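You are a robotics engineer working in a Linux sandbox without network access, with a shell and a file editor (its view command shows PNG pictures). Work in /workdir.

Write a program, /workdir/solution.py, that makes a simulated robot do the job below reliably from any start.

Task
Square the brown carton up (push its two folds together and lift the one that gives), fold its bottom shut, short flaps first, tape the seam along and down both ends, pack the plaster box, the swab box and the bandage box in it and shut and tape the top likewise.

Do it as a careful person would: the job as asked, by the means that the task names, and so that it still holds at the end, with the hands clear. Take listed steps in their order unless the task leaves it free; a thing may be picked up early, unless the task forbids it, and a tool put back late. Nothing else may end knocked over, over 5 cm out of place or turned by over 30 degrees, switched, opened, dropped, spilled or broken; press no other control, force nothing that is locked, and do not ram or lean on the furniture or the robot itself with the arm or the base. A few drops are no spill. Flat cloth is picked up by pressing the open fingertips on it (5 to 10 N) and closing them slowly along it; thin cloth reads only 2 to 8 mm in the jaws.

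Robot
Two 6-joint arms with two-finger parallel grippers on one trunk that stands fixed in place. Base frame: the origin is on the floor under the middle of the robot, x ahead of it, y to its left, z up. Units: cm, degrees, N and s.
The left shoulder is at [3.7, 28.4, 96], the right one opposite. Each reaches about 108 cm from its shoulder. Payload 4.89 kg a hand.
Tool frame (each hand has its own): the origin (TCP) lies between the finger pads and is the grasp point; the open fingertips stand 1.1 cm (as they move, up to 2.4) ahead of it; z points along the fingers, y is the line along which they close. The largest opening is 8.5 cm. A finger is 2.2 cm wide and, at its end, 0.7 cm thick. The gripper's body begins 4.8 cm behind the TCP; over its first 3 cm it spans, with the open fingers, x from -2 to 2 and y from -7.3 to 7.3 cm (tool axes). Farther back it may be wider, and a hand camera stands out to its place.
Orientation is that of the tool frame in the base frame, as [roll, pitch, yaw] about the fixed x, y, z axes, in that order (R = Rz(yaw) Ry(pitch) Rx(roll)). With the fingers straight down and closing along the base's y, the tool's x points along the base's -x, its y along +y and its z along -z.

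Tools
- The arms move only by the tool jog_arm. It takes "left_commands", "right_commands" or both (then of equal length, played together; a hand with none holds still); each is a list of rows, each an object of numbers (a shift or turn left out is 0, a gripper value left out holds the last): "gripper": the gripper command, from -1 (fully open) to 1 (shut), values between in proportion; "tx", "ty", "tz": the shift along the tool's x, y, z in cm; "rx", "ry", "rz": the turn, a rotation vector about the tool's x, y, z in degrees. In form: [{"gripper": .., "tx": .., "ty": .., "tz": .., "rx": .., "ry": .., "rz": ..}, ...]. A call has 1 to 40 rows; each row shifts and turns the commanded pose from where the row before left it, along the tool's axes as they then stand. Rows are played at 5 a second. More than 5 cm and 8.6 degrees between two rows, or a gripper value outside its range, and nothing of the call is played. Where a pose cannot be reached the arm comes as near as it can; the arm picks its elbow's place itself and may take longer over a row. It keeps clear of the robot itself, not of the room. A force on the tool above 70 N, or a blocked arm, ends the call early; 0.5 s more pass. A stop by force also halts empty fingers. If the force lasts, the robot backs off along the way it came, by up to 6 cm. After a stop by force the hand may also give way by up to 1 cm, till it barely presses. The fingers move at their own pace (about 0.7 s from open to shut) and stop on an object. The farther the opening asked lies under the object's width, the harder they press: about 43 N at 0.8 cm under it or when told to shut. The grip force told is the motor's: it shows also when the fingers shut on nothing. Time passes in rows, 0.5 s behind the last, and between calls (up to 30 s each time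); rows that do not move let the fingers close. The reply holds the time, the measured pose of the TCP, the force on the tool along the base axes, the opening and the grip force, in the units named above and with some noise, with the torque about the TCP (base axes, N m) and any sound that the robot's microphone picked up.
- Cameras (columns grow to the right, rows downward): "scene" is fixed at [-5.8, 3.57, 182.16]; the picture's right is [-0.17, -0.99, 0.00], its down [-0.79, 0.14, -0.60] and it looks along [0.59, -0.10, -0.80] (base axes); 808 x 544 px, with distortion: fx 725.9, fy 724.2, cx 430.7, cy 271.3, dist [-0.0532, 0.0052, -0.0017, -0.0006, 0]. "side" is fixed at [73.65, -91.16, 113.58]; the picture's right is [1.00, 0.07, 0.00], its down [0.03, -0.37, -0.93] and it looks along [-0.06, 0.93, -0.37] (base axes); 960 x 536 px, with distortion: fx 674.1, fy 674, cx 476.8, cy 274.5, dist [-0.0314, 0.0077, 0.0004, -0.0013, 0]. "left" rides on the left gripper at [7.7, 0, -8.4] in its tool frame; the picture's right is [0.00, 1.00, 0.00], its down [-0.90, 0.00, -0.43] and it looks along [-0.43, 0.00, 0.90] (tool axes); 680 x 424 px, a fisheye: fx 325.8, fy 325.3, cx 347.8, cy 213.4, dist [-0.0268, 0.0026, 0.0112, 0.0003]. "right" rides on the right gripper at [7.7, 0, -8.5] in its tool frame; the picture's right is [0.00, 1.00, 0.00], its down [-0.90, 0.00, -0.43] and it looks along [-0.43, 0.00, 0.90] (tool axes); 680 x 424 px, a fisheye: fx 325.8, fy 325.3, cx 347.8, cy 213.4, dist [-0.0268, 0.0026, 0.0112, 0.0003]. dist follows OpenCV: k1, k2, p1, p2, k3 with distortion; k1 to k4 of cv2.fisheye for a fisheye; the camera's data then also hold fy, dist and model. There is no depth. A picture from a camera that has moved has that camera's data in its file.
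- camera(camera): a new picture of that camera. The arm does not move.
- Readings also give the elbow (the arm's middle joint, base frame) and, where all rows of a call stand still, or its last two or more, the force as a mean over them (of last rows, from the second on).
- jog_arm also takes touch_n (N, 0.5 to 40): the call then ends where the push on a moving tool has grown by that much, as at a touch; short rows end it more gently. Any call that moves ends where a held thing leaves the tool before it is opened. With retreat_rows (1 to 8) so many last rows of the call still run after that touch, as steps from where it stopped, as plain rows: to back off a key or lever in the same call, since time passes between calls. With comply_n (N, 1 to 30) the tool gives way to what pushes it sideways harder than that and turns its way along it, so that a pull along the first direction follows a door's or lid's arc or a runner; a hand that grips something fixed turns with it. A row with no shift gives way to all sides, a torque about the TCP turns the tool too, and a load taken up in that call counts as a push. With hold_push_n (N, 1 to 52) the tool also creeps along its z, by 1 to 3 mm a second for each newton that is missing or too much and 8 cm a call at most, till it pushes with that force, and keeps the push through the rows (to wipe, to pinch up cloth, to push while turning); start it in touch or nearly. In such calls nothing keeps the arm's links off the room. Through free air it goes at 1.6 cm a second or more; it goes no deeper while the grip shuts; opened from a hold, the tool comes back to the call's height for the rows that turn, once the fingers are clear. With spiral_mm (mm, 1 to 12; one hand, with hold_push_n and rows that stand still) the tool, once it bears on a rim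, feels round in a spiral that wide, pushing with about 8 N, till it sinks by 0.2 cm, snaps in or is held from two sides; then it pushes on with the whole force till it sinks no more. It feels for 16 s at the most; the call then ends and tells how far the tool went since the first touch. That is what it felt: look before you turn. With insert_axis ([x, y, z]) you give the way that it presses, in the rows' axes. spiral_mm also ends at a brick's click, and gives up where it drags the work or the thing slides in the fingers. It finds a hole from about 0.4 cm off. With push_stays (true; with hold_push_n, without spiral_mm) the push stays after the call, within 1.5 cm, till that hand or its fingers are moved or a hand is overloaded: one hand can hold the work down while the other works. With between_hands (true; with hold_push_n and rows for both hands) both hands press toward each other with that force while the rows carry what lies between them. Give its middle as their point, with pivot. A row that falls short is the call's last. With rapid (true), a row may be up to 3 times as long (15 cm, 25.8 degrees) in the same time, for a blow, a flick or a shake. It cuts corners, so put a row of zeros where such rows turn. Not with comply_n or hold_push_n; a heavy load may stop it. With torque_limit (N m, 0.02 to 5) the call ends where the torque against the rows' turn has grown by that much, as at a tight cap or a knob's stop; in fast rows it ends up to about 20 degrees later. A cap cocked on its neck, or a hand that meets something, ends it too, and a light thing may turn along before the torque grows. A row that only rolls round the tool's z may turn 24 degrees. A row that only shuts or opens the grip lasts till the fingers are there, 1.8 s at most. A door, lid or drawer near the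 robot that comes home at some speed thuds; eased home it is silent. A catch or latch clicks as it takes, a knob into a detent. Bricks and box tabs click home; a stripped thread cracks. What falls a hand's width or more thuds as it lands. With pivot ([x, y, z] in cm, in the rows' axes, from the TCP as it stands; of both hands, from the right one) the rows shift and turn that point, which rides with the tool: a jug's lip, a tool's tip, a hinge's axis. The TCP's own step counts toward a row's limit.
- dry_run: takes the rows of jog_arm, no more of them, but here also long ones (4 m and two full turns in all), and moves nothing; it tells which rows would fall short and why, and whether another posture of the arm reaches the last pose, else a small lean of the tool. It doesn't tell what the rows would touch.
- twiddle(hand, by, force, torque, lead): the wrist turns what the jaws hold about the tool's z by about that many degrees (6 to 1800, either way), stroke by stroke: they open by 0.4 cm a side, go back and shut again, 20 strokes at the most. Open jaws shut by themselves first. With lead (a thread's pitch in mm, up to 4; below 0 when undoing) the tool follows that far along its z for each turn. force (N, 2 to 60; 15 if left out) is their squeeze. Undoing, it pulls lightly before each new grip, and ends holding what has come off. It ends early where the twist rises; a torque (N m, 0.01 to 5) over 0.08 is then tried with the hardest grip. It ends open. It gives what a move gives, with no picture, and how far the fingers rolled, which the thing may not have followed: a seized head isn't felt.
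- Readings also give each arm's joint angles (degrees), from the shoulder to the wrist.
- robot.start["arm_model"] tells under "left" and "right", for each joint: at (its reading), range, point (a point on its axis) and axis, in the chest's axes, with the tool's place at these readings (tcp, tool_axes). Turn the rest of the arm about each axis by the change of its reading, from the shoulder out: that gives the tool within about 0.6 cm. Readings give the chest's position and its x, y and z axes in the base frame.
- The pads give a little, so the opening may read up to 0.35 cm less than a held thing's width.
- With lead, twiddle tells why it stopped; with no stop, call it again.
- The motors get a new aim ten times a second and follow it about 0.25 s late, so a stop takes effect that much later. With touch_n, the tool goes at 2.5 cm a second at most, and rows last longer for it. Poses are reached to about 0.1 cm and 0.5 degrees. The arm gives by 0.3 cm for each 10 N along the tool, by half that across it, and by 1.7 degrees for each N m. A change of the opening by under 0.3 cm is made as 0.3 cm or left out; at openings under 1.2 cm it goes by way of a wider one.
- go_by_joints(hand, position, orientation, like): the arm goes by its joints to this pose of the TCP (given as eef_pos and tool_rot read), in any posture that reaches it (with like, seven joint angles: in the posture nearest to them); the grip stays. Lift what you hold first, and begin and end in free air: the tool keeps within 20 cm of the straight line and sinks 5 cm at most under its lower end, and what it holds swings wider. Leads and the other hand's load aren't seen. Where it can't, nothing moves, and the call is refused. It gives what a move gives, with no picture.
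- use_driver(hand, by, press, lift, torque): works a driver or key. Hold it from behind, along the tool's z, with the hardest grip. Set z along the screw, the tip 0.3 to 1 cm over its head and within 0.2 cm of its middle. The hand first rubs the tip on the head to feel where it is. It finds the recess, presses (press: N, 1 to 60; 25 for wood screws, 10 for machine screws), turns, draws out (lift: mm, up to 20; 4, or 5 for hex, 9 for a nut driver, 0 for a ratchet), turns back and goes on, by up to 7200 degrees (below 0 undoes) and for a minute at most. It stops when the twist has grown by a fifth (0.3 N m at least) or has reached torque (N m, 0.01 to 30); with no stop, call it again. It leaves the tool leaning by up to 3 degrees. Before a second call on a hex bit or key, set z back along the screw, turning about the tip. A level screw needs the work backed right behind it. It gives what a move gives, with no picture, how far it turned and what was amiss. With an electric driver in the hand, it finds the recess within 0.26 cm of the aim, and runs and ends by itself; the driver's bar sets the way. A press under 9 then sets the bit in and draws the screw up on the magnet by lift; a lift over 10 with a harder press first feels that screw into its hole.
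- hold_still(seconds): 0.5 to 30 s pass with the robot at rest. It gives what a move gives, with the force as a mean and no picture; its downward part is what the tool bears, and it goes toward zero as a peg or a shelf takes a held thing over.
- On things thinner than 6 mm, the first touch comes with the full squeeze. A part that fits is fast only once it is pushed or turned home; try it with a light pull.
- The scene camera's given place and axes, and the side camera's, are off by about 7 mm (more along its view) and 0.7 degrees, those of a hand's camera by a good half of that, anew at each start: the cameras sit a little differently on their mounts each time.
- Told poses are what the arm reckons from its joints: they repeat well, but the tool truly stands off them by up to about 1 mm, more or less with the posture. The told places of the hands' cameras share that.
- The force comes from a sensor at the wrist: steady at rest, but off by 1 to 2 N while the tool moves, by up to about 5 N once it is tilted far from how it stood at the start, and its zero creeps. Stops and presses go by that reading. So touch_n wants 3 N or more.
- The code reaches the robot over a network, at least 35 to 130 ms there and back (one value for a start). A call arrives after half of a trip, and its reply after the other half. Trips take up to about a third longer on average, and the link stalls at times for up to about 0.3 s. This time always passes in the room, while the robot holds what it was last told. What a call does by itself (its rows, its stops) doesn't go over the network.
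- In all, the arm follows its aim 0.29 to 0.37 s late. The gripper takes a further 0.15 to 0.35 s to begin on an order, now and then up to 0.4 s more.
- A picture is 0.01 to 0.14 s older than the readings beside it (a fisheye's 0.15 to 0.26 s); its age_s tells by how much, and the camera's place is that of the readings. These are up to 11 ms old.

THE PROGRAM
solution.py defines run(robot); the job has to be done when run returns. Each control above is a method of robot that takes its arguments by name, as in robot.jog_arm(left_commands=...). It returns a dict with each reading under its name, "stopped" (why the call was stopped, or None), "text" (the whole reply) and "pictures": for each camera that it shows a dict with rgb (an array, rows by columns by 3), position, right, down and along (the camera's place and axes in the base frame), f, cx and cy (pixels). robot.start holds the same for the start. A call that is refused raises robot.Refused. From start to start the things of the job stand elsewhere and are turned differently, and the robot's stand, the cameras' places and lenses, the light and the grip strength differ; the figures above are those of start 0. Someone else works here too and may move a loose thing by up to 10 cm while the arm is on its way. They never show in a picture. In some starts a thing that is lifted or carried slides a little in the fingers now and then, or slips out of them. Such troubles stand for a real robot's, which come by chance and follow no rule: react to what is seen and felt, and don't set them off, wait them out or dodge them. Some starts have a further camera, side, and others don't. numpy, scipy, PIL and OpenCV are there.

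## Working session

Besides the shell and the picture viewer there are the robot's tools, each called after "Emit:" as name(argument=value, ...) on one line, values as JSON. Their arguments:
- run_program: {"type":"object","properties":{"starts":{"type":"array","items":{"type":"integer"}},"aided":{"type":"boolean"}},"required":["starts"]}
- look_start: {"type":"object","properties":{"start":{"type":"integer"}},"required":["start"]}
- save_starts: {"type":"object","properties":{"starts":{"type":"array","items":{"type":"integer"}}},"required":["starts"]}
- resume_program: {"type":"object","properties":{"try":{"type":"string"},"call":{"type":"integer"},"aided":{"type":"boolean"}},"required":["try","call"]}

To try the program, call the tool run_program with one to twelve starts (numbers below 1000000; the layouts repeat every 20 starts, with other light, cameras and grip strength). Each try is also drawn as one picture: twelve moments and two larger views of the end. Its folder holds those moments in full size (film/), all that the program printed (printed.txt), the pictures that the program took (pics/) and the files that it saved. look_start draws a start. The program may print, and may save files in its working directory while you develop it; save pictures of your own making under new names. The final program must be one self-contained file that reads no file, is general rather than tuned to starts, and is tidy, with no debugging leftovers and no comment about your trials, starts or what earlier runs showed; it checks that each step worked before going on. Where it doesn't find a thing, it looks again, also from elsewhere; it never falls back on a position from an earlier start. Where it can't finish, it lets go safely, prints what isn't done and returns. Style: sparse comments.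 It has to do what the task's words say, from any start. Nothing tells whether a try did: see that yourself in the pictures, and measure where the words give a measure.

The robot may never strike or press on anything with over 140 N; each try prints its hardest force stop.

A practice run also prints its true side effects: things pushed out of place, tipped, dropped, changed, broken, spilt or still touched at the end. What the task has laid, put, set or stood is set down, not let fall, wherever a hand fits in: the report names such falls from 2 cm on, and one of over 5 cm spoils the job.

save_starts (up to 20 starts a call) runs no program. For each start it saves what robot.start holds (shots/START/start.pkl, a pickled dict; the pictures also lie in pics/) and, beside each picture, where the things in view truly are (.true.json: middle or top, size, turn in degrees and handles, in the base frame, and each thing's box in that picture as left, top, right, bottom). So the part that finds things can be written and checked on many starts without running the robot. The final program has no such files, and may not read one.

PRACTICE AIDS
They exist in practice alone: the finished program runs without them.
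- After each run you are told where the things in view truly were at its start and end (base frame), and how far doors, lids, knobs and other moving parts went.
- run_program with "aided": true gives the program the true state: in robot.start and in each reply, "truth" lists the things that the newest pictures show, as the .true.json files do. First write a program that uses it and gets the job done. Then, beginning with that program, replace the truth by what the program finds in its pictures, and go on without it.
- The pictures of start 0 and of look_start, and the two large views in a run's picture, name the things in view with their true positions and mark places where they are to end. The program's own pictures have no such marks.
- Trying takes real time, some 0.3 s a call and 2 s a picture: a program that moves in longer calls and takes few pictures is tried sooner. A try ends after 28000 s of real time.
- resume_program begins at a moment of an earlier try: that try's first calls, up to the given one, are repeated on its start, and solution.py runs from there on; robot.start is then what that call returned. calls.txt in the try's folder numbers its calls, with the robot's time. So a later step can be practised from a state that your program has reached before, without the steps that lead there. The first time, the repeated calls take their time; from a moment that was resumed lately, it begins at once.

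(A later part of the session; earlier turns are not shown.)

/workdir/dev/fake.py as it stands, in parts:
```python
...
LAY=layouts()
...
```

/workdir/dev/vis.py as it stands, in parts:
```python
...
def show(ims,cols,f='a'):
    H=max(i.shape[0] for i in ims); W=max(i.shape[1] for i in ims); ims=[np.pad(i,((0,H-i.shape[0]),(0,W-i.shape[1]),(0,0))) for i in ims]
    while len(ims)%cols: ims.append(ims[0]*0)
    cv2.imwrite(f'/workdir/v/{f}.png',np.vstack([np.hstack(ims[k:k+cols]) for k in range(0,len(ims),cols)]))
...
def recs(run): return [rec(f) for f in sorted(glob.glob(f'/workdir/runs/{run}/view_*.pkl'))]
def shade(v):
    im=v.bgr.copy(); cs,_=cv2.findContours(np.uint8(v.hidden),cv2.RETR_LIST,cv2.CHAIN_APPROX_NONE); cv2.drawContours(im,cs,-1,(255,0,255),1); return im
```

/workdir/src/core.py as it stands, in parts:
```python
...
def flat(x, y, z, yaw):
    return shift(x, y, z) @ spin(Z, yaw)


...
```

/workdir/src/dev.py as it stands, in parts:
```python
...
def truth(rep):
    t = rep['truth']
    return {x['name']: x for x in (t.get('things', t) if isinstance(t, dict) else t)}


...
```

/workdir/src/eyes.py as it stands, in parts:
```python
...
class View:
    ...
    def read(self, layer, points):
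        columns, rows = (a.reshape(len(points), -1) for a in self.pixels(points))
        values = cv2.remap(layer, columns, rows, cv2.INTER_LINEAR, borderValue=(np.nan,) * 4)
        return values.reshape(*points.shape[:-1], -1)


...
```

```bash
cd /workdir && cat src/eyes.py
```

```text
# ---------------------------------------------------------------- pictures

class View:
    """A picture with its camera; `tone` holds the log of its brightness, red over green and green over blue."""

    def __init__(self, picture, offset=(0, 0, 0)):
        self.axes = np.array([picture[k] for k in ('right', 'down', 'along')], np.float32)
        self.place = np.float32(picture['position'] + np.dot(offset, self.axes))
        self.focal = np.float32([picture['f'], picture.get('fy', picture['f'])])
        self.centre = np.float32([picture['cx'], picture['cy']])
        self.dist = np.float32([*picture.get('dist', ()), 0, 0, 0, 0, 0])
        self.fisheye = picture.get('model') == 'fisheye'
        rgb = cv2.GaussianBlur(np.float32(picture['rgb']), (0, 0), 0.7)
        r, g, b = np.log(rgb + 6).transpose(2, 0, 1)
        self.tone = np.dstack([(r + g + b) / 3, r - g, g - b])
        self.hidden = rgb.max(2) < 4

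    def pixels(self, points):
        x, y, z = np.moveaxis((np.float32(points) - self.place) @ self.axes.T, -1, 0)
        k, r = self.dist, np.hypot(x, y) + 1e-6
        if self.fisheye:
            t = np.arctan2(r, z)
            scale = t * (1 + t * t * (k[0] + t * t * (k[1] + t * t * (k[2] + t * t * k[3])))) / r
        else:
            t = np.minimum(r / np.maximum(z, 1e-3), 1.5)
            scale = t * (1 + t * t * (k[0] + t * t * k[1])) / r
        return x * scale * self.focal[0] + self.centre[0], y * scale * self.focal[1] + self.centre[1]

    def rays(self, columns, rows):
        points = np.float64(np.dstack([np.ravel(columns), np.ravel(rows)]))
        K = np.array([[self.focal[0], 0, self.centre[0]], [0, self.focal[1], self.centre[1]], [0, 0, 1]])
        undo = cv2.fisheye.undistortPoints if self.fisheye else cv2.undistortPoints
        d = np.column_stack([undo(points, K, np.float64(self.dist[:4])).reshape(-1, 2), np.ones(points.shape[1])]) @ self.axes
        return d / norm(d, axis=1, keepdims=True)

    def hide(self, centres, radii):
        """Leaves out what lies behind these balls."""
        height, width = self.hidden.shape
        columns, rows = np.meshgrid(np.arange(2, width, 4), np.arange(2, height, 4))
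        away = centres - self.place
        near = norm(away, axis=1) > radii + 0.5
        hit = self.rays(columns, rows) @ away[near].T > np.sqrt((away[near] ** 2).sum(1) - radii[near] ** 2)
        self.hidden |= cv2.resize(np.uint8(hit.any(1)).reshape(rows.shape), (width, height)) > 0

    def layer(self, image, blur=0):
        image = np.float32(image).reshape(*self.hidden.shape, -1)
        if blur > 0.5:
            image = cv2.GaussianBlur(image, (0, 0), blur).reshape(image.shape)
        return np.where(self.hidden[..., None], np.float32('nan'), image)

    def read(self, layer, points):
        columns, rows = (a.reshape(len(points), -1) for a in self.pixels(points))
        values = cv2.remap(layer, columns, rows, cv2.INTER_LINEAR, borderValue=(np.nan,) * 4)
        return values.reshape(*points.shape[:-1], -1)


def edges(lines, piece):
    """Cuts lines (start, end, the normals of their two faces) into pieces of the same form."""
    pieces = []
    for a, b, *faces in np.array(lines, float):
        n = max(1, round(norm(b - a) / piece))
        pieces += [(a + (b - a) * i / n, a + (b - a) * (i + 1) / n, *faces) for i in range(n)]
    return np.float32(pieces)


def cuboid(size, piece, T=np.eye(4)):
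    """The edges of a block that stands on the origin of T."""
    axes, half = T[:3, :3].T, np.asarray(size) / 2
    lines = []
    for k, s, t in itertools.product(range(3), (-1, 1), (-1, 1)):
        i, j = (k + 1) % 3, (k + 2) % 3
        middle = T[:3, 3] + half[2] * axes[2] + s * half[i] * axes[i] + t * half[j] * axes[j]
        lines.append((middle - half[k] * axes[k], middle + half[k] * axes[k], s * axes[i], t * axes[j]))
    return edges(lines, piece)


def contrast(view, layer, model, poses, reach):
    """For each pose of a model, how well its edges show, summed, and how many of them could show."""
    R, at = np.float32(poses[:, :3, :3].transpose(0, 2, 1)), np.float32(poses[:, None, :3, 3])
    along = (model[:, 1] - model[:, 0]) @ R
    middle = (model[:, 1] + model[:, 0]) / 2 @ R + at
    ray = middle - view.place
    distance = norm(ray, axis=-1, keepdims=True)
    facing = np.minimum((model[:, 2] @ R * ray).sum(-1), (model[:, 3] @ R * ray).sum(-1)) < -0.05 * distance[..., 0]
    across = np.cross(along, ray)
    across *= np.maximum(reach, 1.2 * distance / view.focal[0]) / (norm(across, axis=-1, keepdims=True) + 1e-6)
    points = middle[:, :, None] + along[:, :, None] * np.float32([[-0.33], [0], [0.33]])
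    step = view.read(layer, points + across[:, :, None]) - view.read(layer, points - across[:, :, None])
    step = norm(step.mean(2), axis=-1)
    seen = facing & np.isfinite(step)
    return np.where(seen, step / (step + 0.15), 0).sum(1), seen.sum(1)


def search(score, guess, span, step, fine, motion=None, keep=6):
    """The pose near a guess with the best score, from grids that grow finer; score(poses, step) rates them."""
    def poses(places):
        if motion:
            return motion(places)
        D = np.tile(np.eye(4), (len(places), 1, 1))
        D[:, :2, 3] = places[:, :2]
        D[:, :3, :3] = Rotation.from_euler('z', places[:, 2], degrees=True).as_matrix()
        return guess @ D

    def rate(places):
        return np.concatenate([score(poses(places[i:i + 4000]), step[0]) for i in range(0, len(places), 4000)])

    step = np.array(step, float)
    places = np.array(list(itertools.product(*[np.arange(-round(a / b), round(a / b) + 1) * b for a, b in zip(span, step)])))
    around = np.array(list(itertools.product((-2, -1, 0, 1, 2), repeat=len(step))))
    while True:
        scores, best = rate(places), []
        while len(best) < keep and scores.max() > -np.inf:
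            best.append((scores.max(), places[scores.argmax()]))
            scores[np.abs((places - best[-1][1]) / step).max(1) < 2.5] = -np.inf
        if step[0] <= fine:
            return poses(best[0][1][None])[0], best[0][0]
        step, keep = step / 2, max(1, keep // 2)
        places = np.concatenate([place + around * step for _, place in best[:keep * 2]])


def fit(views, model, guess, span, step, image=lambda view: view.tone * (1, 2, 2), fine=0.07, **how):
    """Finds a model of edges in the views; gives its pose and how well it shows, from 0 to 1."""
    images, layers = [image(view) for view in views], {}

    def score(poses, reach):
        if reach not in layers:
            layers[reach] = [v.layer(i, 0.25 * reach * v.focal[0] / norm(guess[:3, 3] - v.place)) for v, i in zip(views, images)]
        shown, seen = np.sum([contrast(v, l, model, poses, 0.6 * reach) for v, l in zip(views, layers[reach])], 0)
        return shown / np.maximum(seen, 0.3 * len(model) * len(views))

    return search(score, guess, span, step, fine, **how)


def camera_offset(picture, T, gap):
    """How far a hand's camera sits from where it is told to be, from where the finger pads show."""
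    view = View(picture)
    lines = []
    for s in (-1, 1):
        corners = [(-1.1, 0, -3), (-1.1, 0, 0), (1.1, 0, 0), (1.1, 0.7, 0), (1.1, 0.7, -1), (1.1, 0, 0), (1.1, 0, -3.4)]
        corners = [(x + 0.1, s * (gap / 2 + y), tip(gap) - 0.1 + z) for x, y, z in corners]
        lines += [(corners[i], corners[i + 1], X, X) for i in (0, 1, 2, 3, 5)]
    found, score = fit([view], edges(lines, 0.55), T, (1.2,) * 3, (0.15,) * 3, lambda v: v.tone[..., 0] / 2, 0.015,
                       motion=lambda places: np.array([shift(p) for p in places]) @ T)
    return view.axes @ (T - found)[:3, 3], score


COLOURS = {'plaster box': lambda a, b: (a < -0.1) & (b < -0.3),
           'swab box': lambda a, b: (a < -0.22) & (b > -0.12),
           'bandage box': lambda a, b: (a > 0.2) & (b < -0.17),
           'red': lambda a, b: (a > 0.55) & (b > -0.17) & (b < 0.3),
           'orange': lambda a, b: (a > 0.2) & (b > 0.36)}
LEAFLET = spin(X, -29)
BOXES = {'plaster box': (9.5, 5.5, 3.2), 'swab box': (8.5, 5.5, 3.8), 'bandage box': (8.0, 5.2, 3.6)}


def coloured(view, name):
    return COLOURS[name](view.tone[..., 1], view.tone[..., 2]) & ~view.hidden & (view.tone[..., 0] > 3.2)


def patches(view, name, height):
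    """The patches of a colour as they would lie at this height: area, middle and the hull's mask."""
    mask = cv2.morphologyEx(np.uint8(coloured(view, name)), cv2.MORPH_OPEN, np.ones((2, 2), np.uint8))
    count, labels = cv2.connectedComponents(cv2.dilate(mask, np.ones((9, 9), np.uint8)))
    found = []
    for k in range(1, count):
        rows, columns = np.nonzero((labels == k) & (mask > 0))
        hull = cv2.convexHull(np.column_stack([columns, rows]))[:, 0]
        rays = view.rays(*hull.T)
        if len(rows) > 40 and rays[:, 2].max() < -0.2:
            points = view.place + rays * (height - view.place[2]) / rays[:, 2:]
            found.append((cv2.contourArea(np.float32(points[:, :2])), (points.max(0) + points.min(0)) / 2,
                          cv2.fillConvexPoly(np.zeros_like(mask), hull, 1)))
    return found


def find_box(views, name, height, allowed):
    """A small box that stands at this height: the pose of its foot, its size as it lies, and how well it shows."""
    seen = [(view, middle, mask) for view in views for area, middle, mask in patches(view, name, height + 2)
            if 12 < area < 160 and allowed(middle)]
    best, tried = (None, None, 0), []
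    for _, middle, _ in seen:
        if any(norm(middle - other) < 3 for other in tried):
            continue
        tried.append(middle)
        masks = {view: mask for view, other, mask in seen if norm(middle - other) < 5}
        for order, cost in (((0, 1, 2), 0), ((0, 2, 1), 0.02), ((1, 2, 0), 0.04)):
            size = np.array(BOXES[name])[list(order)]
            T, _ = fit(list(masks), cuboid(size, 1.5), flat(*middle[:2], height, 0), (2.4, 2.4, 90), (0.6, 0.6, 10),
                       lambda view: 0.2 * cv2.GaussianBlur(np.float32(masks[view]), (0, 0), 1), 0.3)
            T, score = fit(list(masks), cuboid(size, 1.5), T, (0.75, 0.75, 6), (0.15, 0.15, 2), fine=0.08, keep=2)
            if score - cost > best[2]:
                best = T, size, score - cost
    return best


def find_leaflet(views, height):
    """The middle of the foot of the leaflet, which stands along the back of the table."""
    inner = apply(LEAFLET, [(u, 0, w) for u in np.linspace(-19.5, 19.5, 9) for w in np.linspace(1.5, 28.5, 5)])
    outer = np.vstack([apply(LEAFLET, [(u, 0, w) for u in (-24, 24) for w in np.linspace(2, 28, 5)]),
                       [(u, -3, 0) for u in np.linspace(-20, 20, 8)]])
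    layers = []
    for view in views:
        light, a, b = np.moveaxis(view.tone - np.median(view.tone[~view.hidden], axis=0), -1, 0)
        layers.append(view.layer(np.clip(-b / 0.1 - 0.3, 0, 1) * (np.abs(a + 0.07) < 0.15) * (light > -0.4), 3))

    def score(poses, _):
        points = np.vstack([inner, outer]) @ poses[:, :3, :3].transpose(0, 2, 1) + poses[:, None, :3, 3]
        white = sum(np.nan_to_num(view.read(layer, points)[..., 0]) for view, layer in zip(views, layers))
        return white[:, :len(inner)].mean(1) - white[:, len(inner):].mean(1)

    L, _ = search(score, flat(70, 0, height, 0) @ spin(Z, -90), (66, 48, 100), (6, 6, 10), 1.5, keep=12)
    return settle_leaflet(views, L, 3)


def settle_leaflet(views, L, span):
    corners = apply(LEAFLET, [(-21, 0, 0), (21, 0, 0), (21, 0, 30.2), (-21, 0, 30.2)])
    sheet = edges([(corners[k - 1], corners[k], -LEAFLET[:3, 1], -LEAFLET[:3, 1]) for k in range(4)], 3)
    return fit(views, sheet, L, (span, span, 2 * span, span), (1, 1, 2, 1), fine=0.13, keep=2,
               motion=lambda places: np.array([L @ flat(x, y, z, yaw) for x, y, yaw, z in places]))
```

```bash
cd /workdir && cat src/steps.py
```

```text
# ---------------------------------------------------------------- the job

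LONG, SHORT, DEEP, FLAP, BOARD = 22.0, 15.0, 9.6, 7.5, 0.35
TALL = DEEP / 2 + FLAP
ROLLER = shift(14.2, -5.05, 0)
HELD = inv(ROLLER) @ tool((sin(30), 0, -cos(30)), -X, (-6, -1.71, 0.2))
GUN_BALLS = np.array([(0, 0, 1.5, 1.6), (0, 0, -1.5, 1.6), (-4, 3, 0, 3), (-10.75, 6, 0, 5.4),
                      (-19, 3.3, 0, 2.2), (-23, 3.3, 0, 2.2), (-27.5, 3.3, 0, 2.2)])
GUN_BALLS[:, :3] = apply(inv(HELD), GUN_BALLS[:, :3])


def up(by, T):
    return shift(0, 0, by) @ T


def on_flap(outward, angle, radius, clear=0.0, inner=False):
    """A point on a flap that is folded in by this angle, and its normal, seen from the middle of the opening."""
    hinge = LONG / 2 * outward - BOARD * Z if outward[0] else SHORT / 2 * outward
    along, face = cos(angle) * Z - sin(angle) * outward, sin(angle) * Z + cos(angle) * outward
    if inner:
        return hinge + radius * along - clear * face, -face
    return hinge + radius * along + (BOARD + clear) * face, face


class Job:
    def __init__(self, robot):
        self.arms = Arms(robot)
        self.fixed = [BEAM]
        self.loose = {}
        self.offset = {}

    def furnish(self, L):
        """The table, the wall, its rail and the leaflet, from the middle of the leaflet's foot."""
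        self.table = L
        self.fixed = [BEAM, block(L @ shift(0, -5, -36), (160, 50, 72)), block(L @ shift(0, 30, 50), (300, 20, 300)),
                      block(L @ shift(20, 16, 31), (100, 8, 3)), block(L @ LEAFLET @ shift(0, 2, 15), (43, 4, 31))]

    def blocks(self, *but):
        return self.fixed + [b for name, b in self.loose.items() if name not in but]

    def plan(self, what, paths, but=(), more=(), extra=None):
        """Picks for each hand the best of the paths that its function gives; a hand without one stays where it is."""
        options = {}
        for hand, (path, *choices) in paths.items():
            options[hand] = [(sum(c.index(v) for c, v in zip(choices, how)) / 100, path(*how), how)
                             for how in itertools.product(*choices)]
        n = len(options[hand][0][1])
        for hand in set(HANDS) - set(options):
            options[hand] = [(0, [self.arms.pose(hand)] * n, None)]
        merit, picks = choose(options, self.blocks('carton', *but) + list(more), extra or self.arms.load, keep=20)
        note('plan', what, round(merit, 2), picks)
        if merit < -0.2:
            raise Failed('no way for the arms to ' + what)
        return {h: paths[h][0](*picks[h]) for h in paths}

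    def travel(self, goals, **how):
        self.arms.travel(goals, self.blocks(), **how)

    def follow(self, paths, first, last=None, **how):
        self.arms.go({h: p[first:last] for h, p in paths.items()}, **how)

    def view(self, camera, reply=None):
        """A camera's picture, with the robot's own parts left out."""
        arms = self.arms
        reply = reply or arms.robot.camera(camera=camera)
        arms.last.update(reply)
        picture = reply['pictures'][camera]
        if camera in HANDS and self.offset.get(camera, (0, 0))[1] < 0.5 and arms.gap(camera) > 8:
            found = camera_offset(picture, arms.pose(camera), arms.gap(camera))
            self.offset[camera] = max(found, self.offset.get(camera, found), key=lambda f: f[1])
        view = View(picture, self.offset[camera][0] if camera in self.offset else (0, 0, 0))
        for hand in HANDS:
            y, z = arms.gap(hand) / 2, tip(arms.gap(hand))
            fingers = [(0, s * (y + a), z - b, r) for s in (-1, 1)
                       for a, b, r in ((0.4, 0.8, 1.4), (0.6, 2.3, 1.5), (0.9, 4, 1.9), (1.2, 6, 2.5))]
            posture = Posture(hand, [arms.pose(hand)], (fingers, *arms.load[hand]))
            view.hide(posture.centres[0], posture.radii)
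        record(camera, reply, view)
        return view

    def look(self, targets, distance=45, aside=(40, 25, 55, 10), attempt=0):
        """Takes the hands' cameras to where they see their targets, and gives their views."""
        def pose(hand, slant, toward, side):
            ray = spin(self.table[:3, 2], yaw_of(self.table))[:3, :3] @ leaning(SIGN[hand] * slant, -toward)
            side = (self.table @ spin(Z, SIGN[hand] * side))[:3, :3] @ -Y
            T = tool(ray, side, targets[hand] - distance * ray) @ spin(Y, 14) @ shift(-7.7, 0, 8.45)
            return [T]

        towards = np.roll((10, 25, -5), -attempt)[:3 if attempt == 0 else 1].tolist()
        paths = self.plan('look', {h: (partial(pose, h), aside, towards, (0, 45, -45, 90, -90)) for h in targets},
                          more=[self.loose['carton']] if 'carton' in self.loose else [])
        self.travel({h: p[0] for h, p in paths.items()}, gap=8.5)
        return [self.view(h) for h in targets]

    def square(self, F):
        """Pushes the flat carton's folds together, lifts the right one and creases the corners well past square."""
        arc = [(0, -1.5, 0), (0, 0, 0), (0, 0.8, 0), (8, 0.8, 0), (15, 0.7, 0), (25, 0.4, 0), (35, 0.2, 0), (47, 0.2, 0),
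               (60, 0.2, 0), (70, 0.1, 0), (80, 0, 0.05), (88, 0, 0.25)]

        def left():
            poses = []
            for angle, squeeze, _ in arc:
                lean = np.interp(angle, (50, 86), (8, 24))
                at = (-11 + min(squeeze, 0) - np.interp(angle, (50, 86), (0, 0.25)), 0, max(BOARD, 2.2 * sin(lean) + 0.05))
                poses.append(F @ tool(leaning(-lean), -X, at, (-1.1, 0, tip(5))))
            return [up(6, poses[0]), *poses]

        def right(side, toward):
            poses = []
            for angle, squeeze, sink in arc:
                lean, angle = np.interp(angle, (30, 100), (18, 40)), max(angle, 2)
                at = (11 - squeeze + (SHORT - sink) * cos(angle), 0, BOARD + (SHORT - sink) * sin(angle))
                corner = (-1.1 * side, 0.7 * side * np.sign(toward), tip(0))
                poses.append(F @ shift(at) @ spin(X, toward) @ tool(leaning(lean), side * X, (0, 0, 0), corner))
            return [up(6, poses[0]), *poses]

        def on_top(angle, slide=0.0, clear=-0.3):
            at = np.array([SHORT * cos(angle) + slide - 1, 0, 2 * BOARD + SHORT * sin(angle) + clear])
            return F @ press(leaning(-25), -X, fingertips(5), at, Z)

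        arms = self.arms
        paths = self.plan('square the carton', {'left': (left,), 'right': (right, (-1, 1), (0, 15, 25, 35))})
        self.travel({h: p[0] for h, p in paths.items()}, gap={'left': 5, 'right': 0})
        self.follow(paths, 1, 2, step=1.5, rest=1)
        self.follow(paths, 2, 4, step=0.3, rest=2)
        probe('pushed')
        self.follow(paths, 4, step=1, rest=1)
        probe('raised', True)
        along = shift(F[:3, 0] * -1)
        arms.go({'left': [along @ arms.aim['left'], on_top(88, -15, 2), on_top(88, 0, 2)]}, step=2.5)
        probe('left above', True)
        arms.go({'left': on_top(88)}, step=0.6, rest=2)
        probe('left on')
        arms.go({'left': [on_top(a) for a in (95, 102, 110, 118)]}, step=0.7, rest=1)
        probe('118', True)
        arms.back_off(6, 'right')
        arms.go({'left': [on_top(126), on_top(133)]}, step=0.7, rest=22)
        probe('peak', True)
        arms.go({'left': [on_top(a, 0, 0) for a in (125, 115, 105)] + [on_top(95, 0, 0.6), on_top(90, 0, 4)]}, step=1.2)
        self.loose['carton'] = block(F @ shift(0, 0, 7.85), (25, 24.6, 15.7))
        return probe('squared', True)

    def shut(self, C, splay=0):
        """Folds the short flaps, then the long ones, and leaves the left hand holding them down."""
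        def short_left(side, back):
            finger = fingertips(8.5, [-side])
            poses = [C @ press(leaning(0, back), side * Y, finger, *np.add(on_flap(-X, *f), [3.2 * Y, 0 * Y]))
                     for f in ((0, 5.8, 2), (0, 5.8), (15, 5.8), (30, 5.8), (45, 6), (55, 6.2), (62, 6.4), (76, 6.4),
                               (103, 6.1))]
            return [up(5, poses[0]), *poses, poses[-1]]

        def short_right(side, lean, front):
            poses = [C @ press(leaning(lean, -front), side * X, fingertips(0), *np.add(on_flap(X, *f), [3.2 * Y, 0 * Y]))
                     for f in ((0, 5.8, 2), (0, 5.8), (15, 5.8), (32, 5.6), (52, 5), (72, 4), (88, 3.2), (92, 3.2),
                               (92, 3.2))]
            return [up(5, poses[0]), *poses, C @ shift(5, 0, 10) @ inv(C) @ poses[-1]]

        paths = self.plan('fold the short flaps', {'left': (short_left, (1, -1), (0, 10, 20)),
                                                   'right': (short_right, (1, -1), (35, 45, 25), (0, 15, 25))})
        self.travel({h: p[0] for h, p in paths.items()}, gap={'left': 8.5, 'right': 0})
        self.follow(paths, 1, -1, step=1.2, rest=1)
        self.follow(paths, -1, step=2.5)
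        probe('short flaps', True)

        def front(side, lean, aside):
            hand = leaning(aside, -lean), side * Y
            edge = [C @ press(*hand, [(0, y, tip(0)) for y in (-0.7, 0.7)], on_flap(-Y, angle, FLAP - sink)[0] + X - ahead * Y, Z)
                    for angle, sink, ahead in ((0, 0.1, 2.5 + splay / 7), (2, 0.1, 0), (6, 0.4, 0), (15, 0.4, 0), (25, 0.4, 0),
                                               (35, 0.3, 0), (45, 0.2, 0))]
            face = [C @ press(*hand, fingertips(0), *np.add(on_flap(-Y, *f), [u * X, 0 * X]))
                    for u, *f in ((1.5, 58, 5.8), (2.5, 70, 4.8), (3.5, 82, 4), (3.5, 90, 3.5, -1.0))]
            return [up(5, edge[0]), *edge, *face]

        paths = self.plan('fold the front flap', {'right': (front, (-1, 1), (35, 45), (10, 25, 0))})
        self.travel({'right': paths['right'][0]})
        self.follow(paths, 1, step=1.0, rest=1)
        probe('front flap', True)

        def back(side, lean):
            arc = [(-splay, 6.6, 2), (-splay, 6.6), (-splay / 2, 6.7), (10, 6.7), (25, 6.4), (40, 5.9), (55, 5.2), (70, 4.2),
                   (82, 3.3), (90, 2.9, -0.9)]
            poses = [C @ press(leaning(-lean), side * X, fingertips(8.5, [-side]),
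                               *np.add(on_flap(Y, *f), [np.interp(f[0], (40, 82), (-2, -4.5)) * X, 0 * X])) for f in arc]
            return [up(5, poses[0]), *poses]

        self.arms.go({'left': up(9.5, self.arms.aim['left'])}, step=2.5)
        paths = self.plan('fold the back flap', {'left': (back, (-1, 1), (35, 45, 25))})
        self.travel({'left': paths['left'][0]})
        self.follow(paths, 1, step=1, rest=1)
        self.arms.back_off(7, 'right')
        probe('shut', True)
        self.loose['carton'] = block(C @ shift(0, 0, -10), (23, 16, 20.7))

    def tape(self, C, G):
        """Runs the gun up the right end, along the seam and down the left end, and cuts the tape."""
        arms = self.arms

        def gun(u, z, angle):
            return C @ shift(u, 0, z) @ spin(X, 90) @ spin(Z, angle) @ HELD

        def roller():
            return apply(inv(C), (arms.pose('right') @ inv(HELD))[:3, 3])

        def roll(goal, **how):
            axis = -between(arms.aim['right'], np.reshape(goal, (-1, 4, 4))[-1], 0.5)[2, :3]
            arms.go({'right': goal}, hold_push_n=11, insert_axis=axis.tolist(), **how)

        arms.bear('left', 20)
        probe('bearing', True)
        grasp = G @ ROLLER @ HELD
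        above = up(3, grasp @ shift(0, 0, -8))
        self.plan('take the gun', {'right': (lambda: [above, grasp],)}, ['red tape gun'])
        self.travel({'right': above}, gap=5)
        arms.go({'right': grasp}, step=2, rest=1)
        arms.take(0, 'right')
        arms.settle('right')
        arms.go({'right': up(5, grasp)})
        probe('gun')
        arms.load['right'] = (GUN_BALLS,)
        place = self.loose.pop('red tape gun')
        self.travel({'right': gun(15.5, -4.6, -80)})
        arms.move({'right': gun(10.5, -4.6, -80)}, step=0.4, touch_n=3)
        wall = roller()[0]
        arms.go({'right': gun(wall - 1.25, -4.6, -80)}, step=0.3, rest=2)
        probe(f'wall {wall:.2f} {roller()}')
        arms.go({'right': [gun(wall - 1.25, 1.8, -80), gun(wall - 1.5, 2, -80)]}, step=0.8)
        probe(f'over {roller()}')
        roll(arms.aim['right'], rest=6, push_stays=True)
        top = roller()[2]
        probe(f'top {roller()}')
        arms.settle('right')
        roll(gun(wall - 5.5, top, -80), step=0.8, push_stays=True)
        probe(f'begun {roller()}')

        lifted = up(4, arms.pose('left'))

        def brace(way, u, aside):
            T = C @ press(leaning(*way), spin(Z, aside)[:3, 1], fingertips(8.5), np.array([u, 5.8, BOARD - 0.4]), Z)
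            return [lifted, *swing('left', lifted, up(4, T), 4), *[T] * 9]

        run = [gun(7, 1.6, -80)] * 5 + [gun(u, 1.6, -65 - u) for u in (4, 0, -4, -8, -11)]
        run += [gun(-13, 1, -39), gun(-12.5, -5.5, -39), gun(-17, -5.5, -48), gun(-17, 5, -48)]
        ways = [(-30, 35), (-30, 40), (-15, 40), (-15, 45), (0, 40), (0, 45), (-30, 30), (15, 40), (15, 30)]
        path = self.plan('hold the carton from behind', {'left': (brace, ways, (-7, -5, -2), (30, 15, 0, -15)),
                                                         'right': (lambda: run,)})['left']
        arms.settle('left')
        arms.go({'left': path[:5]})
        arms.go({'left': path[5]}, step=1.2, rest=1)
        arms.bear('left', 20)
        probe('braced')
        arms.settle('right')
        roll([arms.aim['right']] * 2 + [gun(wall - 23.6, top, -55)], step=0.8)
        probe(f'edge {roller()}')
        top = roller()[2]
        arms.settle('right')
        arms.go({'right': [gun(wall - 24, top + 0.3, -39), gun(wall - 25.6, top, -39), gun(wall - 25.6, top - 1.4, -39)]},
                step=0.8, turn=5)
        arms.move({'right': gun(wall - 22, top - 1.4, -39)}, step=0.3, touch_n=3)
        far = roller()[0]
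        arms.go({'right': gun(far + 1.1, top - 1.4, -39)}, step=0.3, rest=2)
        probe(f'far {far:.2f} {roller()}')
        arms.go({'right': gun(far + 1.1, top - 7, -39)}, step=0.7, rest=1)
        probe(f'down {roller()}')
        arms.go({'right': [gun(far + 0.4, top - 7, -48), gun(far - 4.5, top - 7, -48), gun(far - 4.5, top + 4, -48)]}, step=2)
        probe('away')
        self.travel({'right': up(5, grasp)})
        arms.go({'right': up(0.1, grasp)}, step=1.2, rest=1)
        arms.release(5, 'right')
        self.loose['red tape gun'] = place
        arms.settle()
        arms.go({'right': above, 'left': up(6, arms.aim['left'])})
        probe('taped', True)

    def quarter_turn(self, K, height, place):
        """Takes the carton between both hands by its end walls and tips it away; K is the middle of its walls."""
        end = up(height + 0.1, place)
        top = max(K[2, 3], end[2, 3]) + 4 - K[2, 3]
        states = [K] + [up(top + K[2, 3] - T[2, 3], T) @ spin(X, -90 * t)
                        for t in np.linspace(0, 1, 7) for T in [between(K, end, t)]] + [end @ spin(X, -90)]

        def path(s, frames, lean, start, roll):
            along = -s * sin(lean) * X + cos(lean) * (sin(start) * Y - cos(start) * Z)
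            side = cos(roll) * s * X + sin(roll) * unit(np.cross(along, X))
            grasp = [press(along, side, fingertips(5 if s < 0 else 0), s * (LONG / 2 + BOARD + clear) * X, s * X)
                     for clear in (2.5, 0)]
            return [up(4, frames[0] @ grasp[0]), frames[0] @ grasp[0], *[T @ grasp[1] for T in frames], frames[-1] @ grasp[0],
                    up(4, frames[-1] @ grasp[0])]

        level = [flat(*T[:3, 3], yaw_of(T)) for T in states]
        paths = self.plan('turn the carton over', {
            'left': (partial(path, -1, states), (45, 35, 55), (55, 45, 65, 35), (0,)),
            'right': (partial(path, 1, level), (38, 45, 32), (20, 35, 0, 50, -15), (25, -25, 100, -100))})
        self.travel({h: p[0] for h, p in paths.items()}, gap={'left': 5, 'right': 0})
        self.follow(paths, 1, 2, step=2)
        free = {h: self.arms.force(h) for h in HANDS}
        self.follow(paths, 2, 3, step=1, rest=1)
        squeeze = 0
        for _ in range(6):
            push = np.mean([SIGN[h] * (self.arms.force(h) - free[h]) @ K[:3, 0] for h in HANDS])
            note('push', squeeze, push)
            if push > 7:
                break
            squeeze += np.clip((10 - push) / 45, 0.08, 0.25)
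            self.arms.go({h: shift(-SIGN[h] * squeeze * K[:3, 0]) @ p[2] for h, p in paths.items()}, rest=2)
        for h, p in paths.items():
            p[2:-2] = [shift(-SIGN[h] * squeeze * T[:3, 0]) @ pose for T, pose in zip(states, p[2:-2])]
        self.follow(paths, 3, -3, step=2, turn=5)
        self.follow(paths, -3, -2, step=1.2, rest=1)
        probe('turned')
        self.follow(paths, -2, step=1.5)

    def turn_over(self, P, place):
        self.quarter_turn(up(TALL, P), SHORT / 2 + BOARD, place)
        self.loose['carton'] = block(place @ shift(0, -FLAP / 2, 7.85), (23, DEEP + FLAP, 15.7))
        probe('lying', True)
        self.quarter_turn(up(SHORT / 2 + BOARD, place), DEEP / 2 + BOARD, place)
        self.loose['carton'] = block(up(8.7, place), (23, 16, 17.4))
        probe('upright', True)

    def splay(self, C):
        """Bends the long flaps outward, to make room for the hand."""
        def path(s, side, lean, outward):
            arc = [(0, 5.8, 2.5), (0, 5.8), (-15, 5.8), (-25, 5.8), (-35, 5.8), (-42, 5.8), (-25, 5.8, 0.5), (-10, 5.8, 1)]
            poses = [C @ press(leaning(s * lean, -s * outward), side * s * X, fingertips(0), *on_flap(-s * Y, *f, inner=True))
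                     for f in arc]
            return [up(4, poses[0]), *poses, up(5, poses[-1])]

        ends = [block(C @ shift(s * 11.2, 0, 3.5), (0.4, 14.4, 7.5)) for s in (-1, 1)]
        paths = self.plan('open the flaps out', {
            h: (partial(path, SIGN[h]), (-1, 1), (30, 40, 20), (0, -10)) for h in HANDS}, more=ends)
        self.travel({h: p[0] for h, p in paths.items()}, gap=0)
        self.follow(paths, 1, 7, step=1.2, rest=4)
        self.follow(paths, 7, step=2)
        self.loose['carton'] = block(C @ shift(0, 0, -1.5), (23, 23, 18))
        probe('splayed', True)

    def pack(self, name, I, size, C, u, floor):
        """Sets a small box, which lies at I, lengthwise into the carton."""
        arms = self.arms
        goal = C @ shift(u, 0, floor + size[2] / 2)
        outline = np.array([(9.8, 0, -8.5), (9.8, 0, -12), (-5.6, 0, -8.5), (-5.6, 0, -12.5), (-3.8, 0, -16), (3.8, 0, -16)])

        def grasp(side, lean, offset):
            return press(leaning(lean), side * X, fingertips(size[1]), np.array([offset, 0, 1.2 - size[2] / 2]), Z)

        def fits(how):
            points = apply(inv(C) @ goal @ grasp(*how), outline)
            return np.abs(points[points[:, 2] < FLAP + 1, 0]).max() < LONG / 2 - 0.9

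        def path(how, flip):
            source, T = I @ spin(Z, flip) @ grasp(*how), goal @ grasp(*how)
            over = up(FLAP + 3 - floor, T)
            return [up(7, source), source, up(over[2, 3] - source[2, 3], source), over, up(1, T), T]

        inward = -np.sign(u)
        hows = [how for how in itertools.product((inward, -inward), (0, -10, 10, -20, 20), (0, inward, 2 * inward)) if fits(how)]
        poses = self.plan('pack the ' + name, {'left': (path, hows, (0, 180))}, [name])['left']
        self.travel({'left': poses[0]}, gap=size[1] + 1.8)
        arms.go({'left': poses[1]}, step=2, rest=1)
        arms.take(size[1] - 0.9, 'left')
        probe('gripped')
        del self.loose[name]
        arms.go({'left': poses[2]})
        self.travel({'left': poses[3]})
        arms.go({'left': poses[4]}, step=2, rest=1)
        probe('inside')
        arms.move({'left': up(-0.6, poses[5])}, step=0.2, touch_n=3)
        probe(f'set {(arms.pose("left") - poses[5])[2, 3]:.2f}')
        arms.release(size[1] + 1, 'left')
        arms.go({'left': poses[3]}, step=2.5)
        probe('packed', True)

    def park(self, hand, P):
        self.travel({hand: P @ tool(leaning(SIGN[hand] * 10, -15), -Y, (SIGN[hand] * 27, -8, 30))})
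```

```bash
cd /workdir && cat src/dev.py src/t1.py src/t5.py; cut -c1-300 src/lay.py; cat dev/vis.py dev/sim.py dev/fake.py dev/why.py dev/show.sh dev/pick.py
```

```text
np.set_printoptions(precision=2, suppress=True, linewidth=200)
DEV = {}


def note(*a):
    print(*a)


def truth(rep):
    t = rep['truth']
    return {x['name']: x for x in (t.get('things', t) if isinstance(t, dict) else t)}


def probe(what, look=False, cams=()):
    job = DEV['job']; a = job.arms; W = inv(DEV['W']); R = W[:3, :3]
    print(f"[{what}] t={a.last['time']}", a.last.get('stopped') or '', ' '.join(a.heard[DEV.get('nh', 0):])); DEV['nh'] = len(a.heard)
    for h in HANDS:
        print('   ', h[0], apply(W, a.pose(h)[:3, 3]), 'e', R @ (a.pose(h) - a.aim[h])[:3, 3], 'F', np.round(R @ a.force(h), 1), 'T', R @ a.last[h + '_ft_torque'], 'g', a.gap(h))
    T = {}
    for c in ([DEV['cam']] if look else []) + list(cams):
        T.update(truth(a.robot.camera(camera=c)))
    if T:
        print('    STATE', ' '.join(sorted(f"{n[13:].replace(' flap', '').replace(' bottom', 'B').replace(' top', 'T').replace(' wall', 'W')}={t['now']:.0f}" for n, t in T.items() if 'now' in t)))
        for n in ('brown carton', 'red tape gun'):
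            if n in T: print('    ', n, apply(W, T[n]['centre']), 'yaw', round(wrap(T[n]['yaw'] - yaw_of(DEV['W'])), 1), 'tilt', T[n]['tilt'])
    return T


def setup(robot, T0=None):
    job = DEV['job'] = Job(robot)
    T = T0 or truth(robot.start)
    c = T['brown carton']
    F = DEV['W'] = flat(*c['centre'][:2], 72, c['yaw'])
    DEV['cam'] = 'side'
    job.furnish(F @ shift(7.6, 13.85, 0))
    for n in ('plaster box', 'swab box', 'bandage box', 'red tape gun'):
        if n in T: job.loose[n] = block(flat(*T[n]['centre'], T[n]['yaw']), T[n]['size'])
    return job, F, T


def where(guess, T=None):
    """truth: middle of the walls, level frame"""
    T = T or truth(DEV['job'].arms.robot.camera(camera=DEV['cam'])) if 'fake' not in DEV else {}
    names = ('brown carton left wall', 'brown carton right wall')
    if not all(n in T for n in names):
        note('no truth for carton')
        return guess
    a, b = (np.array(T[n]['centre']) for n in names)
    yaw = yaw_of(guess) + wrap(np.degrees(np.arctan2(*(b - a)[1::-1])) - yaw_of(guess), 180)
    K = flat(*(a + b) / 2, yaw)
    D = inv(guess) @ K
    note('carton off by', D[:3, 3], round(yaw_of(D), 1))
    if norm(D[:3, 3]) > 5: raise Failed('carton astray')
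    K[2, 3] = guess[2, 3]
    return K


def resumed(robot, layout=13):
    return setup(robot, LAY[layout])


def state():
    return {n[13:].replace(' flap', '').replace(' bottom', 'B').replace(' top', 'T').replace(' wall', 'W'): t['now']
            for n, t in truth(DEV['job'].arms.robot.camera(camera=DEV['cam'])).items() if 'now' in t}


def brief(what):
    a = DEV['job'].arms; W = inv(DEV['W']); T = truth(a.robot.camera(camera=DEV['cam']))
    s = {n[13:].replace(' flap', '').replace(' bottom', 'B').replace(' top', 'T').replace(' wall', 'W'): round(t['now']) for n, t in T.items() if 'now' in t}
    c = T['brown carton']
    print(what, 'FL', np.round(W[:3, :3] @ a.force('left'), 1), 'FR', np.round(W[:3, :3] @ a.force('right'), 1), ' '.join(f'{k}={v}' for k, v in sorted(s.items()) if v and k != 'backW' and k != 'rightW'), np.round(apply(W, c['centre']), 1), round(wrap(c['yaw'] - yaw_of(DEV['W']))))


def record(camera, reply, view):
    import pickle
    if 'fake' in DEV: return
    k = DEV['rec'] = DEV.get('rec', -1) + 1
    pickle.dump({'camera': camera, 'picture': reply['pictures'][camera], 'place': view.place, 'hidden': np.packbits(view.hidden), 'time': reply.get('time'),
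                 'truth': reply.get('truth'), 'tag': DEV.get('tag')}, open(f'view_{k:03d}.pkl', 'wb'))


def run(robot, du=None, dv=-2, dyaw=0):
    job, F, T = setup(robot)
    job.loose['carton'] = block(F @ shift(7.5, 0, .6), (37, 24.6, 1.2))
    job.square(F)
    P = F @ flat(DEV.get('du', 0), DEV.get('dv', -2), 0, DEV.get('dyaw', 0))
    job.quarter_turn(where(F @ shift(0, 0, SHORT / 2 + BOARD)), TALL, P)
    job.loose['carton'] = block(up(TALL, P), (23, 16, 2 * TALL))
    probe('stood', True)
    G = flat(*T['red tape gun']['centre'], T['red tape gun']['yaw'])
    job.shut(up(DEEP / 2, where(up(TALL, P))))
    job.tape(up(DEEP / 2, where(up(TALL, P))), G)
    job.quarter_turn(where(up(TALL, P)), SHORT / 2 + BOARD, P)
    job.loose['carton'] = block(P @ shift(0, -FLAP / 2, 7.85), (23, DEEP + FLAP, 15.7))
    probe('lying', True)
    job.quarter_turn(where(up(SHORT / 2 + BOARD, P)), DEEP / 2 + BOARD, P)
    job.loose['carton'] = block(up(8.7, P), (23, 16, 17.4))
    probe('upright', True)
    job.splay(up(DEEP / 2, where(up(DEEP / 2 + BOARD, P))))
    job.park('right', P)
    floor = BOARD - DEEP
    for name, u, z in (('plaster box', -5, floor), ('swab box', 5.2, floor), ('bandage box', -5, floor + 3.2)):
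        t = T[name]
        job.pack(name, flat(*t['centre'], t['yaw']), t['size'], up(DEEP / 2, where(up(DEEP / 2 + BOARD, P))), u, z)
    job.shut(up(DEEP / 2, where(up(DEEP / 2 + BOARD, P))), 20)
    job.tape(up(DEEP / 2, where(up(DEEP / 2 + BOARD, P))), G)


def run(robot):
    job = DEV['job'] = Job(robot)
    views = [job.view(c, robot.start) for c in robot.start['pictures']]
    L, score = find_leaflet(views, 72)
    L[2, 3] = 72
    job.furnish(L)
    note(L[:3, 3], yaw_of(L), score, job.offset)
    job.look({'left': apply(L, (-30, -16, 0)), 'right': apply(L, (30, -16, 0))}, aside=(5, 15, -5))
    job.look({h: apply(L, (0, -24, 0)) for h in HANDS})

LAY=[{'brown carton': {'centre': [72.1, -14.2, 72.2], 'yaw': -45.0, 'size': [22.0, 9.6, 0.4]}, 'plaster box': {'centre': [44.4, -0.7, 73.6], 'yaw': 177.0, 'size': [9.5, 5.5, 3.2]}, 'swab box': {'centre': [53.0, 6.9, 73.9], 'yaw': -32.0, 'size': [8.5, 5.5, 3.8]}, 'bandage box': {'centre': [67.6, 12.2
import sys,pickle,time; sys.path.insert(0,'/workdir/dev')
from fake import LAY
exec(''.join(open(f'/workdir/src/{n}.py').read() for n in ('core','eyes')))
np.set_printoptions(precision=2,suppress=True,linewidth=200)
def start(i): return pickle.load(open(f'/workdir/shots/{i}/start.pkl','rb'))
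def tpose(s,h):
    T=shift(s[h+'_eef_pos']); T[:3,:3]=Rotation.from_euler('xyz',s[h+'_tool_rot'],degrees=True).as_matrix(); return T
def draw(im,view,model,T,col=(0,255,0),k=1):
    for a,b,n1,n2 in model:
        P=apply(T,[a,b]); r=P.mean(0)-view.place
        if min((T[:3,:3]@n1)@r,(T[:3,:3]@n2)@r)<0:
            u,v=view.pixels(P); cv2.polylines(im,[np.int32((np.c_[u,v]*k+(k-1)/2)*8)],False,col,1,cv2.LINE_AA,3)
import json,glob
def pic(path):
    d=json.load(open(path.replace('.png','.json'))); d['rgb']=cv2.imread(path)[:,:,::-1].copy(); return d
def show(ims,cols,f='a'):
    H=max(i.shape[0] for i in ims); W=max(i.shape[1] for i in ims); ims=[np.pad(i,((0,H-i.shape[0]),(0,W-i.shape[1]),(0,0))) for i in ims]
    while len(ims)%cols: ims.append(ims[0]*0)
    cv2.imwrite(f'/workdir/v/{f}.png',np.vstack([np.hstack(ims[k:k+cols]) for k in range(0,len(ims),cols)]))
def rec(f):
    d=pickle.load(open(f,'rb')); v=View(d['picture']); v.place=d['place']; v.hidden=np.unpackbits(d['hidden'])[:v.hidden.size].reshape(v.hidden.shape)>0
    v.bgr=d['picture']['rgb'][:,:,::-1].copy(); v.d=d; t=d['truth'] or []; v.truth={x['name']:x for x in (t.get('things',t) if isinstance(t,dict) else t)}; return v
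def recs(run): return [rec(f) for f in sorted(glob.glob(f'/workdir/runs/{run}/view_*.pkl'))]
def shade(v):
    im=v.bgr.copy(); cs,_=cv2.findContours(np.uint8(v.hidden),cv2.RETR_LIST,cv2.CHAIN_APPROX_NONE); cv2.drawContours(im,cs,-1,(255,0,255),1); return im
import sys; sys.path.insert(0,'/workdir/dev')
from fake import *
src=''.join(open(f'/workdir/src/{n}.py').read() for n in sys.argv[1].split(','))
g={}; exec(compile(src,'sol','exec'),g); g['probe']=lambda *a,**k:{}
import os; g['DEV']['fake']=1
g['DEV'].update({k:float(v) for k,v in (p.split('=') for p in os.environ.get('P','').split())})
for i in map(int,sys.argv[2:]) if len(sys.argv)>2 else range(20):
    out=[]; V=len(sys.argv)==3; g['note']=lambda *a:out.append(' '.join(map(str,a)).replace("'left': ",'').replace("'right': ",'')) if a[0]=='route' or a[0]=='plan' and (V or a[2]<.5) else None
    r=Fake(i)
    try: g['run'](r)
    except g['Failed'] as e: out.append('FAILED '+str(e))
    if not r.rows: print(i,out); continue
    P={h:g['Posture'](h,r.log[h]) for h in r.log}; job=g['DEV']['job']
    print(i,'rows',r.rows,'ease',*[f'{P[h].ease.min():.2f}@{P[h].ease.argmin()}' for h in P],'room',*[f"{P[h].room(job.fixed).min():.1f}" for h in P],'apart %.1f@%d'%(P['left'].apart(P['right']).min(),P['left'].apart(P['right']).argmin()),'|',' | '.join(o if V else o.split('{')[0].replace('plan ','') for o in out))
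    if V:
        for h in P:
            q=P[h].q; k=np.where(np.abs(np.diff(q,axis=0)).max(1)>14)[0]; print(h,'jumps',[(int(j),q[j].round().astype(int).tolist()) for j in k[:6]],'roll',q[:,5].min().round(),q[:,5].max().round())
            k=np.where(np.abs(q[:,5])>175)[0]
            if len(k): print(k[0],q[k[0]-30:k[0]+10:4].round())
"""kinematic stand-in for the robot: follows rows exactly"""
import pickle,numpy as np,sys
from scipy.spatial.transform import Rotation as Rot
sys.path.insert(0,'/workdir/dev')
from arm import layouts
LAY=layouts()
for i,T in enumerate(LAY):
    if 'red tape gun' not in T:
        c=T['brown carton']; a=np.radians(-45); p=np.array(c['centre'][:2])+41*np.array([np.cos(a),np.sin(a)])+5*np.array([-np.sin(a),np.cos(a)])
        T['red tape gun']={'name':'red tape gun','centre':[*p,74.9],'yaw':45,'size':[30.7,12.5,5.8]}
class Fake:
    class Refused(Exception): pass
    def __init__(s,i):
        s.start=pickle.load(open(f'/workdir/shots/{i}/start.pkl','rb')); s.start['truth']=list(LAY[i].values()); s.now={k:v for k,v in s.start.items() if k!='pictures'}; s.rows=0; s.log={'left':[],'right':[]}
    def jog_arm(s,left_commands=None,right_commands=None,**kw):
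        for h,rows in(('left',left_commands),('right',right_commands)):
            p=np.array(s.now[h+'_eef_pos'],float); R=Rot.from_euler('xyz',s.now[h+'_tool_rot'],degrees=True)
            for r in rows or [{}]*len(left_commands or right_commands):
                t=[r.get(k,0) for k in('tx','ty','tz')]; w=[r.get(k,0) for k in('rx','ry','rz')]
                assert np.linalg.norm(t)<=5 and np.linalg.norm(w)<=8.6
                p=p+R.apply(t); R=R*Rot.from_rotvec(w,degrees=True); T=np.eye(4); T[:3,:3]=R.as_matrix(); T[:3,3]=p; s.log[h].append(T)
            s.now[h+'_eef_pos']=p; s.now[h+'_tool_rot']=R.as_euler('xyz',degrees=True)
        if 'touch_n' in kw:
            for h,rows in(('left',left_commands),('right',right_commands)):
                if rows:
                    k=min(len(rows)-1,5); T=s.log[h][-k-1]; s.now[h+'_eef_pos']=T[:3,3]
        s.rows+=len(left_commands or right_commands); s.now.update(stopped=None,text='')
        return dict(s.now)
    def camera(s,camera): return dict(s.now)
"""why a plan fails: python3 dev/why.py mods 'what' layouts"""
import sys,os; sys.path.insert(0,'/workdir/dev')
from fake import *
import itertools
src=''.join(open(f'/workdir/src/{n}.py').read() for n in sys.argv[1].split(','))
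g={}; exec(compile(src,'sol','exec'),g); g['probe']=lambda *a,**k:{}; g['note']=lambda *a:None
g['DEV'].update({k:float(v) for k,v in (p.split('=') for p in os.environ.get('P','').split())})
g['DEV']['fake']=1; Job=g['Job']; old=Job.plan
class Done(Exception): pass
def plan(self,what,paths,but=(),more=(),extra=None):
    if sys.argv[2] in what:
        blocks=self.blocks('carton',*but)+list(more)
        names=['beam','table','wall','leaflet']+[n for n in self.loose if n not in ('carton',*but)]+['more']*len(more)
        for hand,(path,*ch) in paths.items():
            R=[]
            for how in itertools.product(*ch):
                p=g['Posture'](hand,path(*how),self.arms.load[hand]); R.append((p.merit(blocks),how,p))
            m,how,p=max(R,key=lambda r:r[0])
            k=p.ease.argmin(); rooms=[p.room([b]) for b in blocks]; j=int(np.argmin([r.min() for r in rooms]))
            print(f'   {hand} merit {m:.2f} {how} ease {p.ease[k]:.2f}@{k}/{len(p.ease)} q={p.q[k].round().astype(int)} room {rooms[j].min():.1f} {names[j]}@{rooms[j].argmin()}')
        if not os.environ.get('ALL'): raise Done
    try: return old(self,what,paths,but,more,extra)
    except g['Failed']:
        return {h:p[0](*[c[0] for c in p[1:]]) for h,p in paths.items()}
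Job.plan=plan
for i in map(int,sys.argv[3:]) if len(sys.argv)>3 else range(20):
    c=LAY[i]['brown carton']; print(i,c['centre'][:2],c['yaw'])
    try: g['run'](Fake(i))
    except Done: pass
#!/bin/bash
# dev/show.sh RUN from-pattern to-pattern
sed -n "/$2/,/$3/p" /workdir/runs/$1*/printed.txt | sed -E 's/ T \[[^]]*\]//; s/ \[ *-?[0-9]+( +-?[0-9]+){5}\]//; s/ +/ /g; s/\[ /[/g' | cut -c1-200
"""python3 dev/pick.py RUN 'n1_cam n2_cam' x0 y0 x1 y1 scale cols"""
import sys,glob,cv2,numpy as np,os
r=glob.glob(f'/workdir/runs/{sys.argv[1]}*')[0]; x0,y0,x1,y1=map(int,sys.argv[3:7]); s=float(sys.argv[7]); cols=int(sys.argv[8])
if os.path.exists('/workdir/v/a.png'): os.remove('/workdir/v/a.png')
ims=[]
for n in sys.argv[2].split():
    im=cv2.resize(cv2.imread(f'{r}/pics/{n}.png')[y0:y1,x0:x1],None,fx=s,fy=s,interpolation=cv2.INTER_CUBIC); cv2.putText(im,n,(3,12),0,.45,(0,255,255),1); ims.append(im)
while len(ims)%cols: ims.append(ims[0]*0)
cv2.imwrite('/workdir/v/a.png',np.vstack([np.hstack(ims[i:i+cols]) for i in range(0,len(ims),cols)]))
```

View /workdir/start0/pics/000_scene.png

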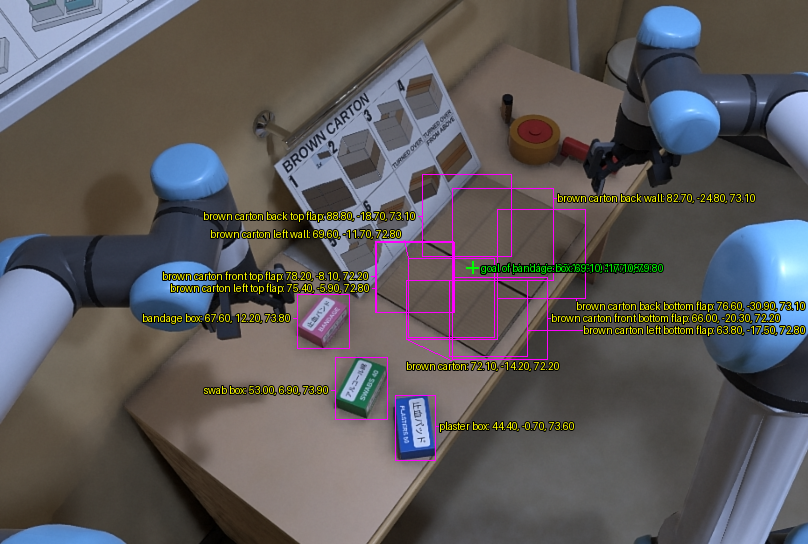

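```bash
cd /workdir && cat > /tmp/a.py <<'E'
exec(open('/workdir/dev/vis.py').read())
ims=[]
for i in (0,5):
    V=recs(f'038_start{i}')[-2:]
    for v in V:
        im=shade(v); c=LAY[i]['brown carton']; F=flat(*c['centre'][:2],72,c['yaw'])
        ims.append(im)
show(ims,2)
print({k:{a:b for a,b in t.items() if a in('centre','size','yaw')} for k,t in V[0].truth.items()})
E
python3 /tmp/a.py
```

```text
{'brown carton': {'centre': [75.4, -16.9, 72.2], 'size': [22.0, 9.6, 0.4], 'yaw': -51.0}, 'plaster box': {'centre': [46.4, -1.4, 73.6], 'size': [9.5, 5.5, 3.2], 'yaw': -30.0}, 'brown carton inside': {'size': [20.8, 13.8], 'yaw': -51.0}, 'swab box': {'centre': [61.1, 2.8, 73.9], 'size': [8.5, 5.5, 3.8], 'yaw': 30.0}, 'bandage box': {'centre': [60.0, 15.3, 73.8], 'size': [8.0, 5.2, 3.6], 'yaw': 141.0}, 'brown carton back bottom flap': {'centre': [78.3, -34.0, 73.1]}, 'brown carton right bottom flap': {'centre': [80.8, -36.4, 72.4]}, 'brown carton left bottom flap': {'centre': [66.8, -19.4, 72.8]}, 'brown carton right wall': {'centre': [87.2, -31.2, 72.4]}, 'brown carton back wall': {'centre': [85.0, -28.5, 73.1]}, 'brown carton left wall': {'centre': [73.2, -14.2, 72.8]}, 'brown carton front bottom flap': {'centre': [68.8, -22.4, 72.2]}, 'brown carton left top flap': {'centre': [79.6, -9.0, 72.8]}, 'brown carton right top flap': {'centre': [93.6, -26.0, 72.4]}, 'brown carton back top flap': {'centre': [91.6, -23.0, 73.1]}, 'red tape gun': {'centre': [103.3, -39.0, 74.9], 'size': [30.7, 12.5, 5.8], 'yaw': 57.0}}
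```

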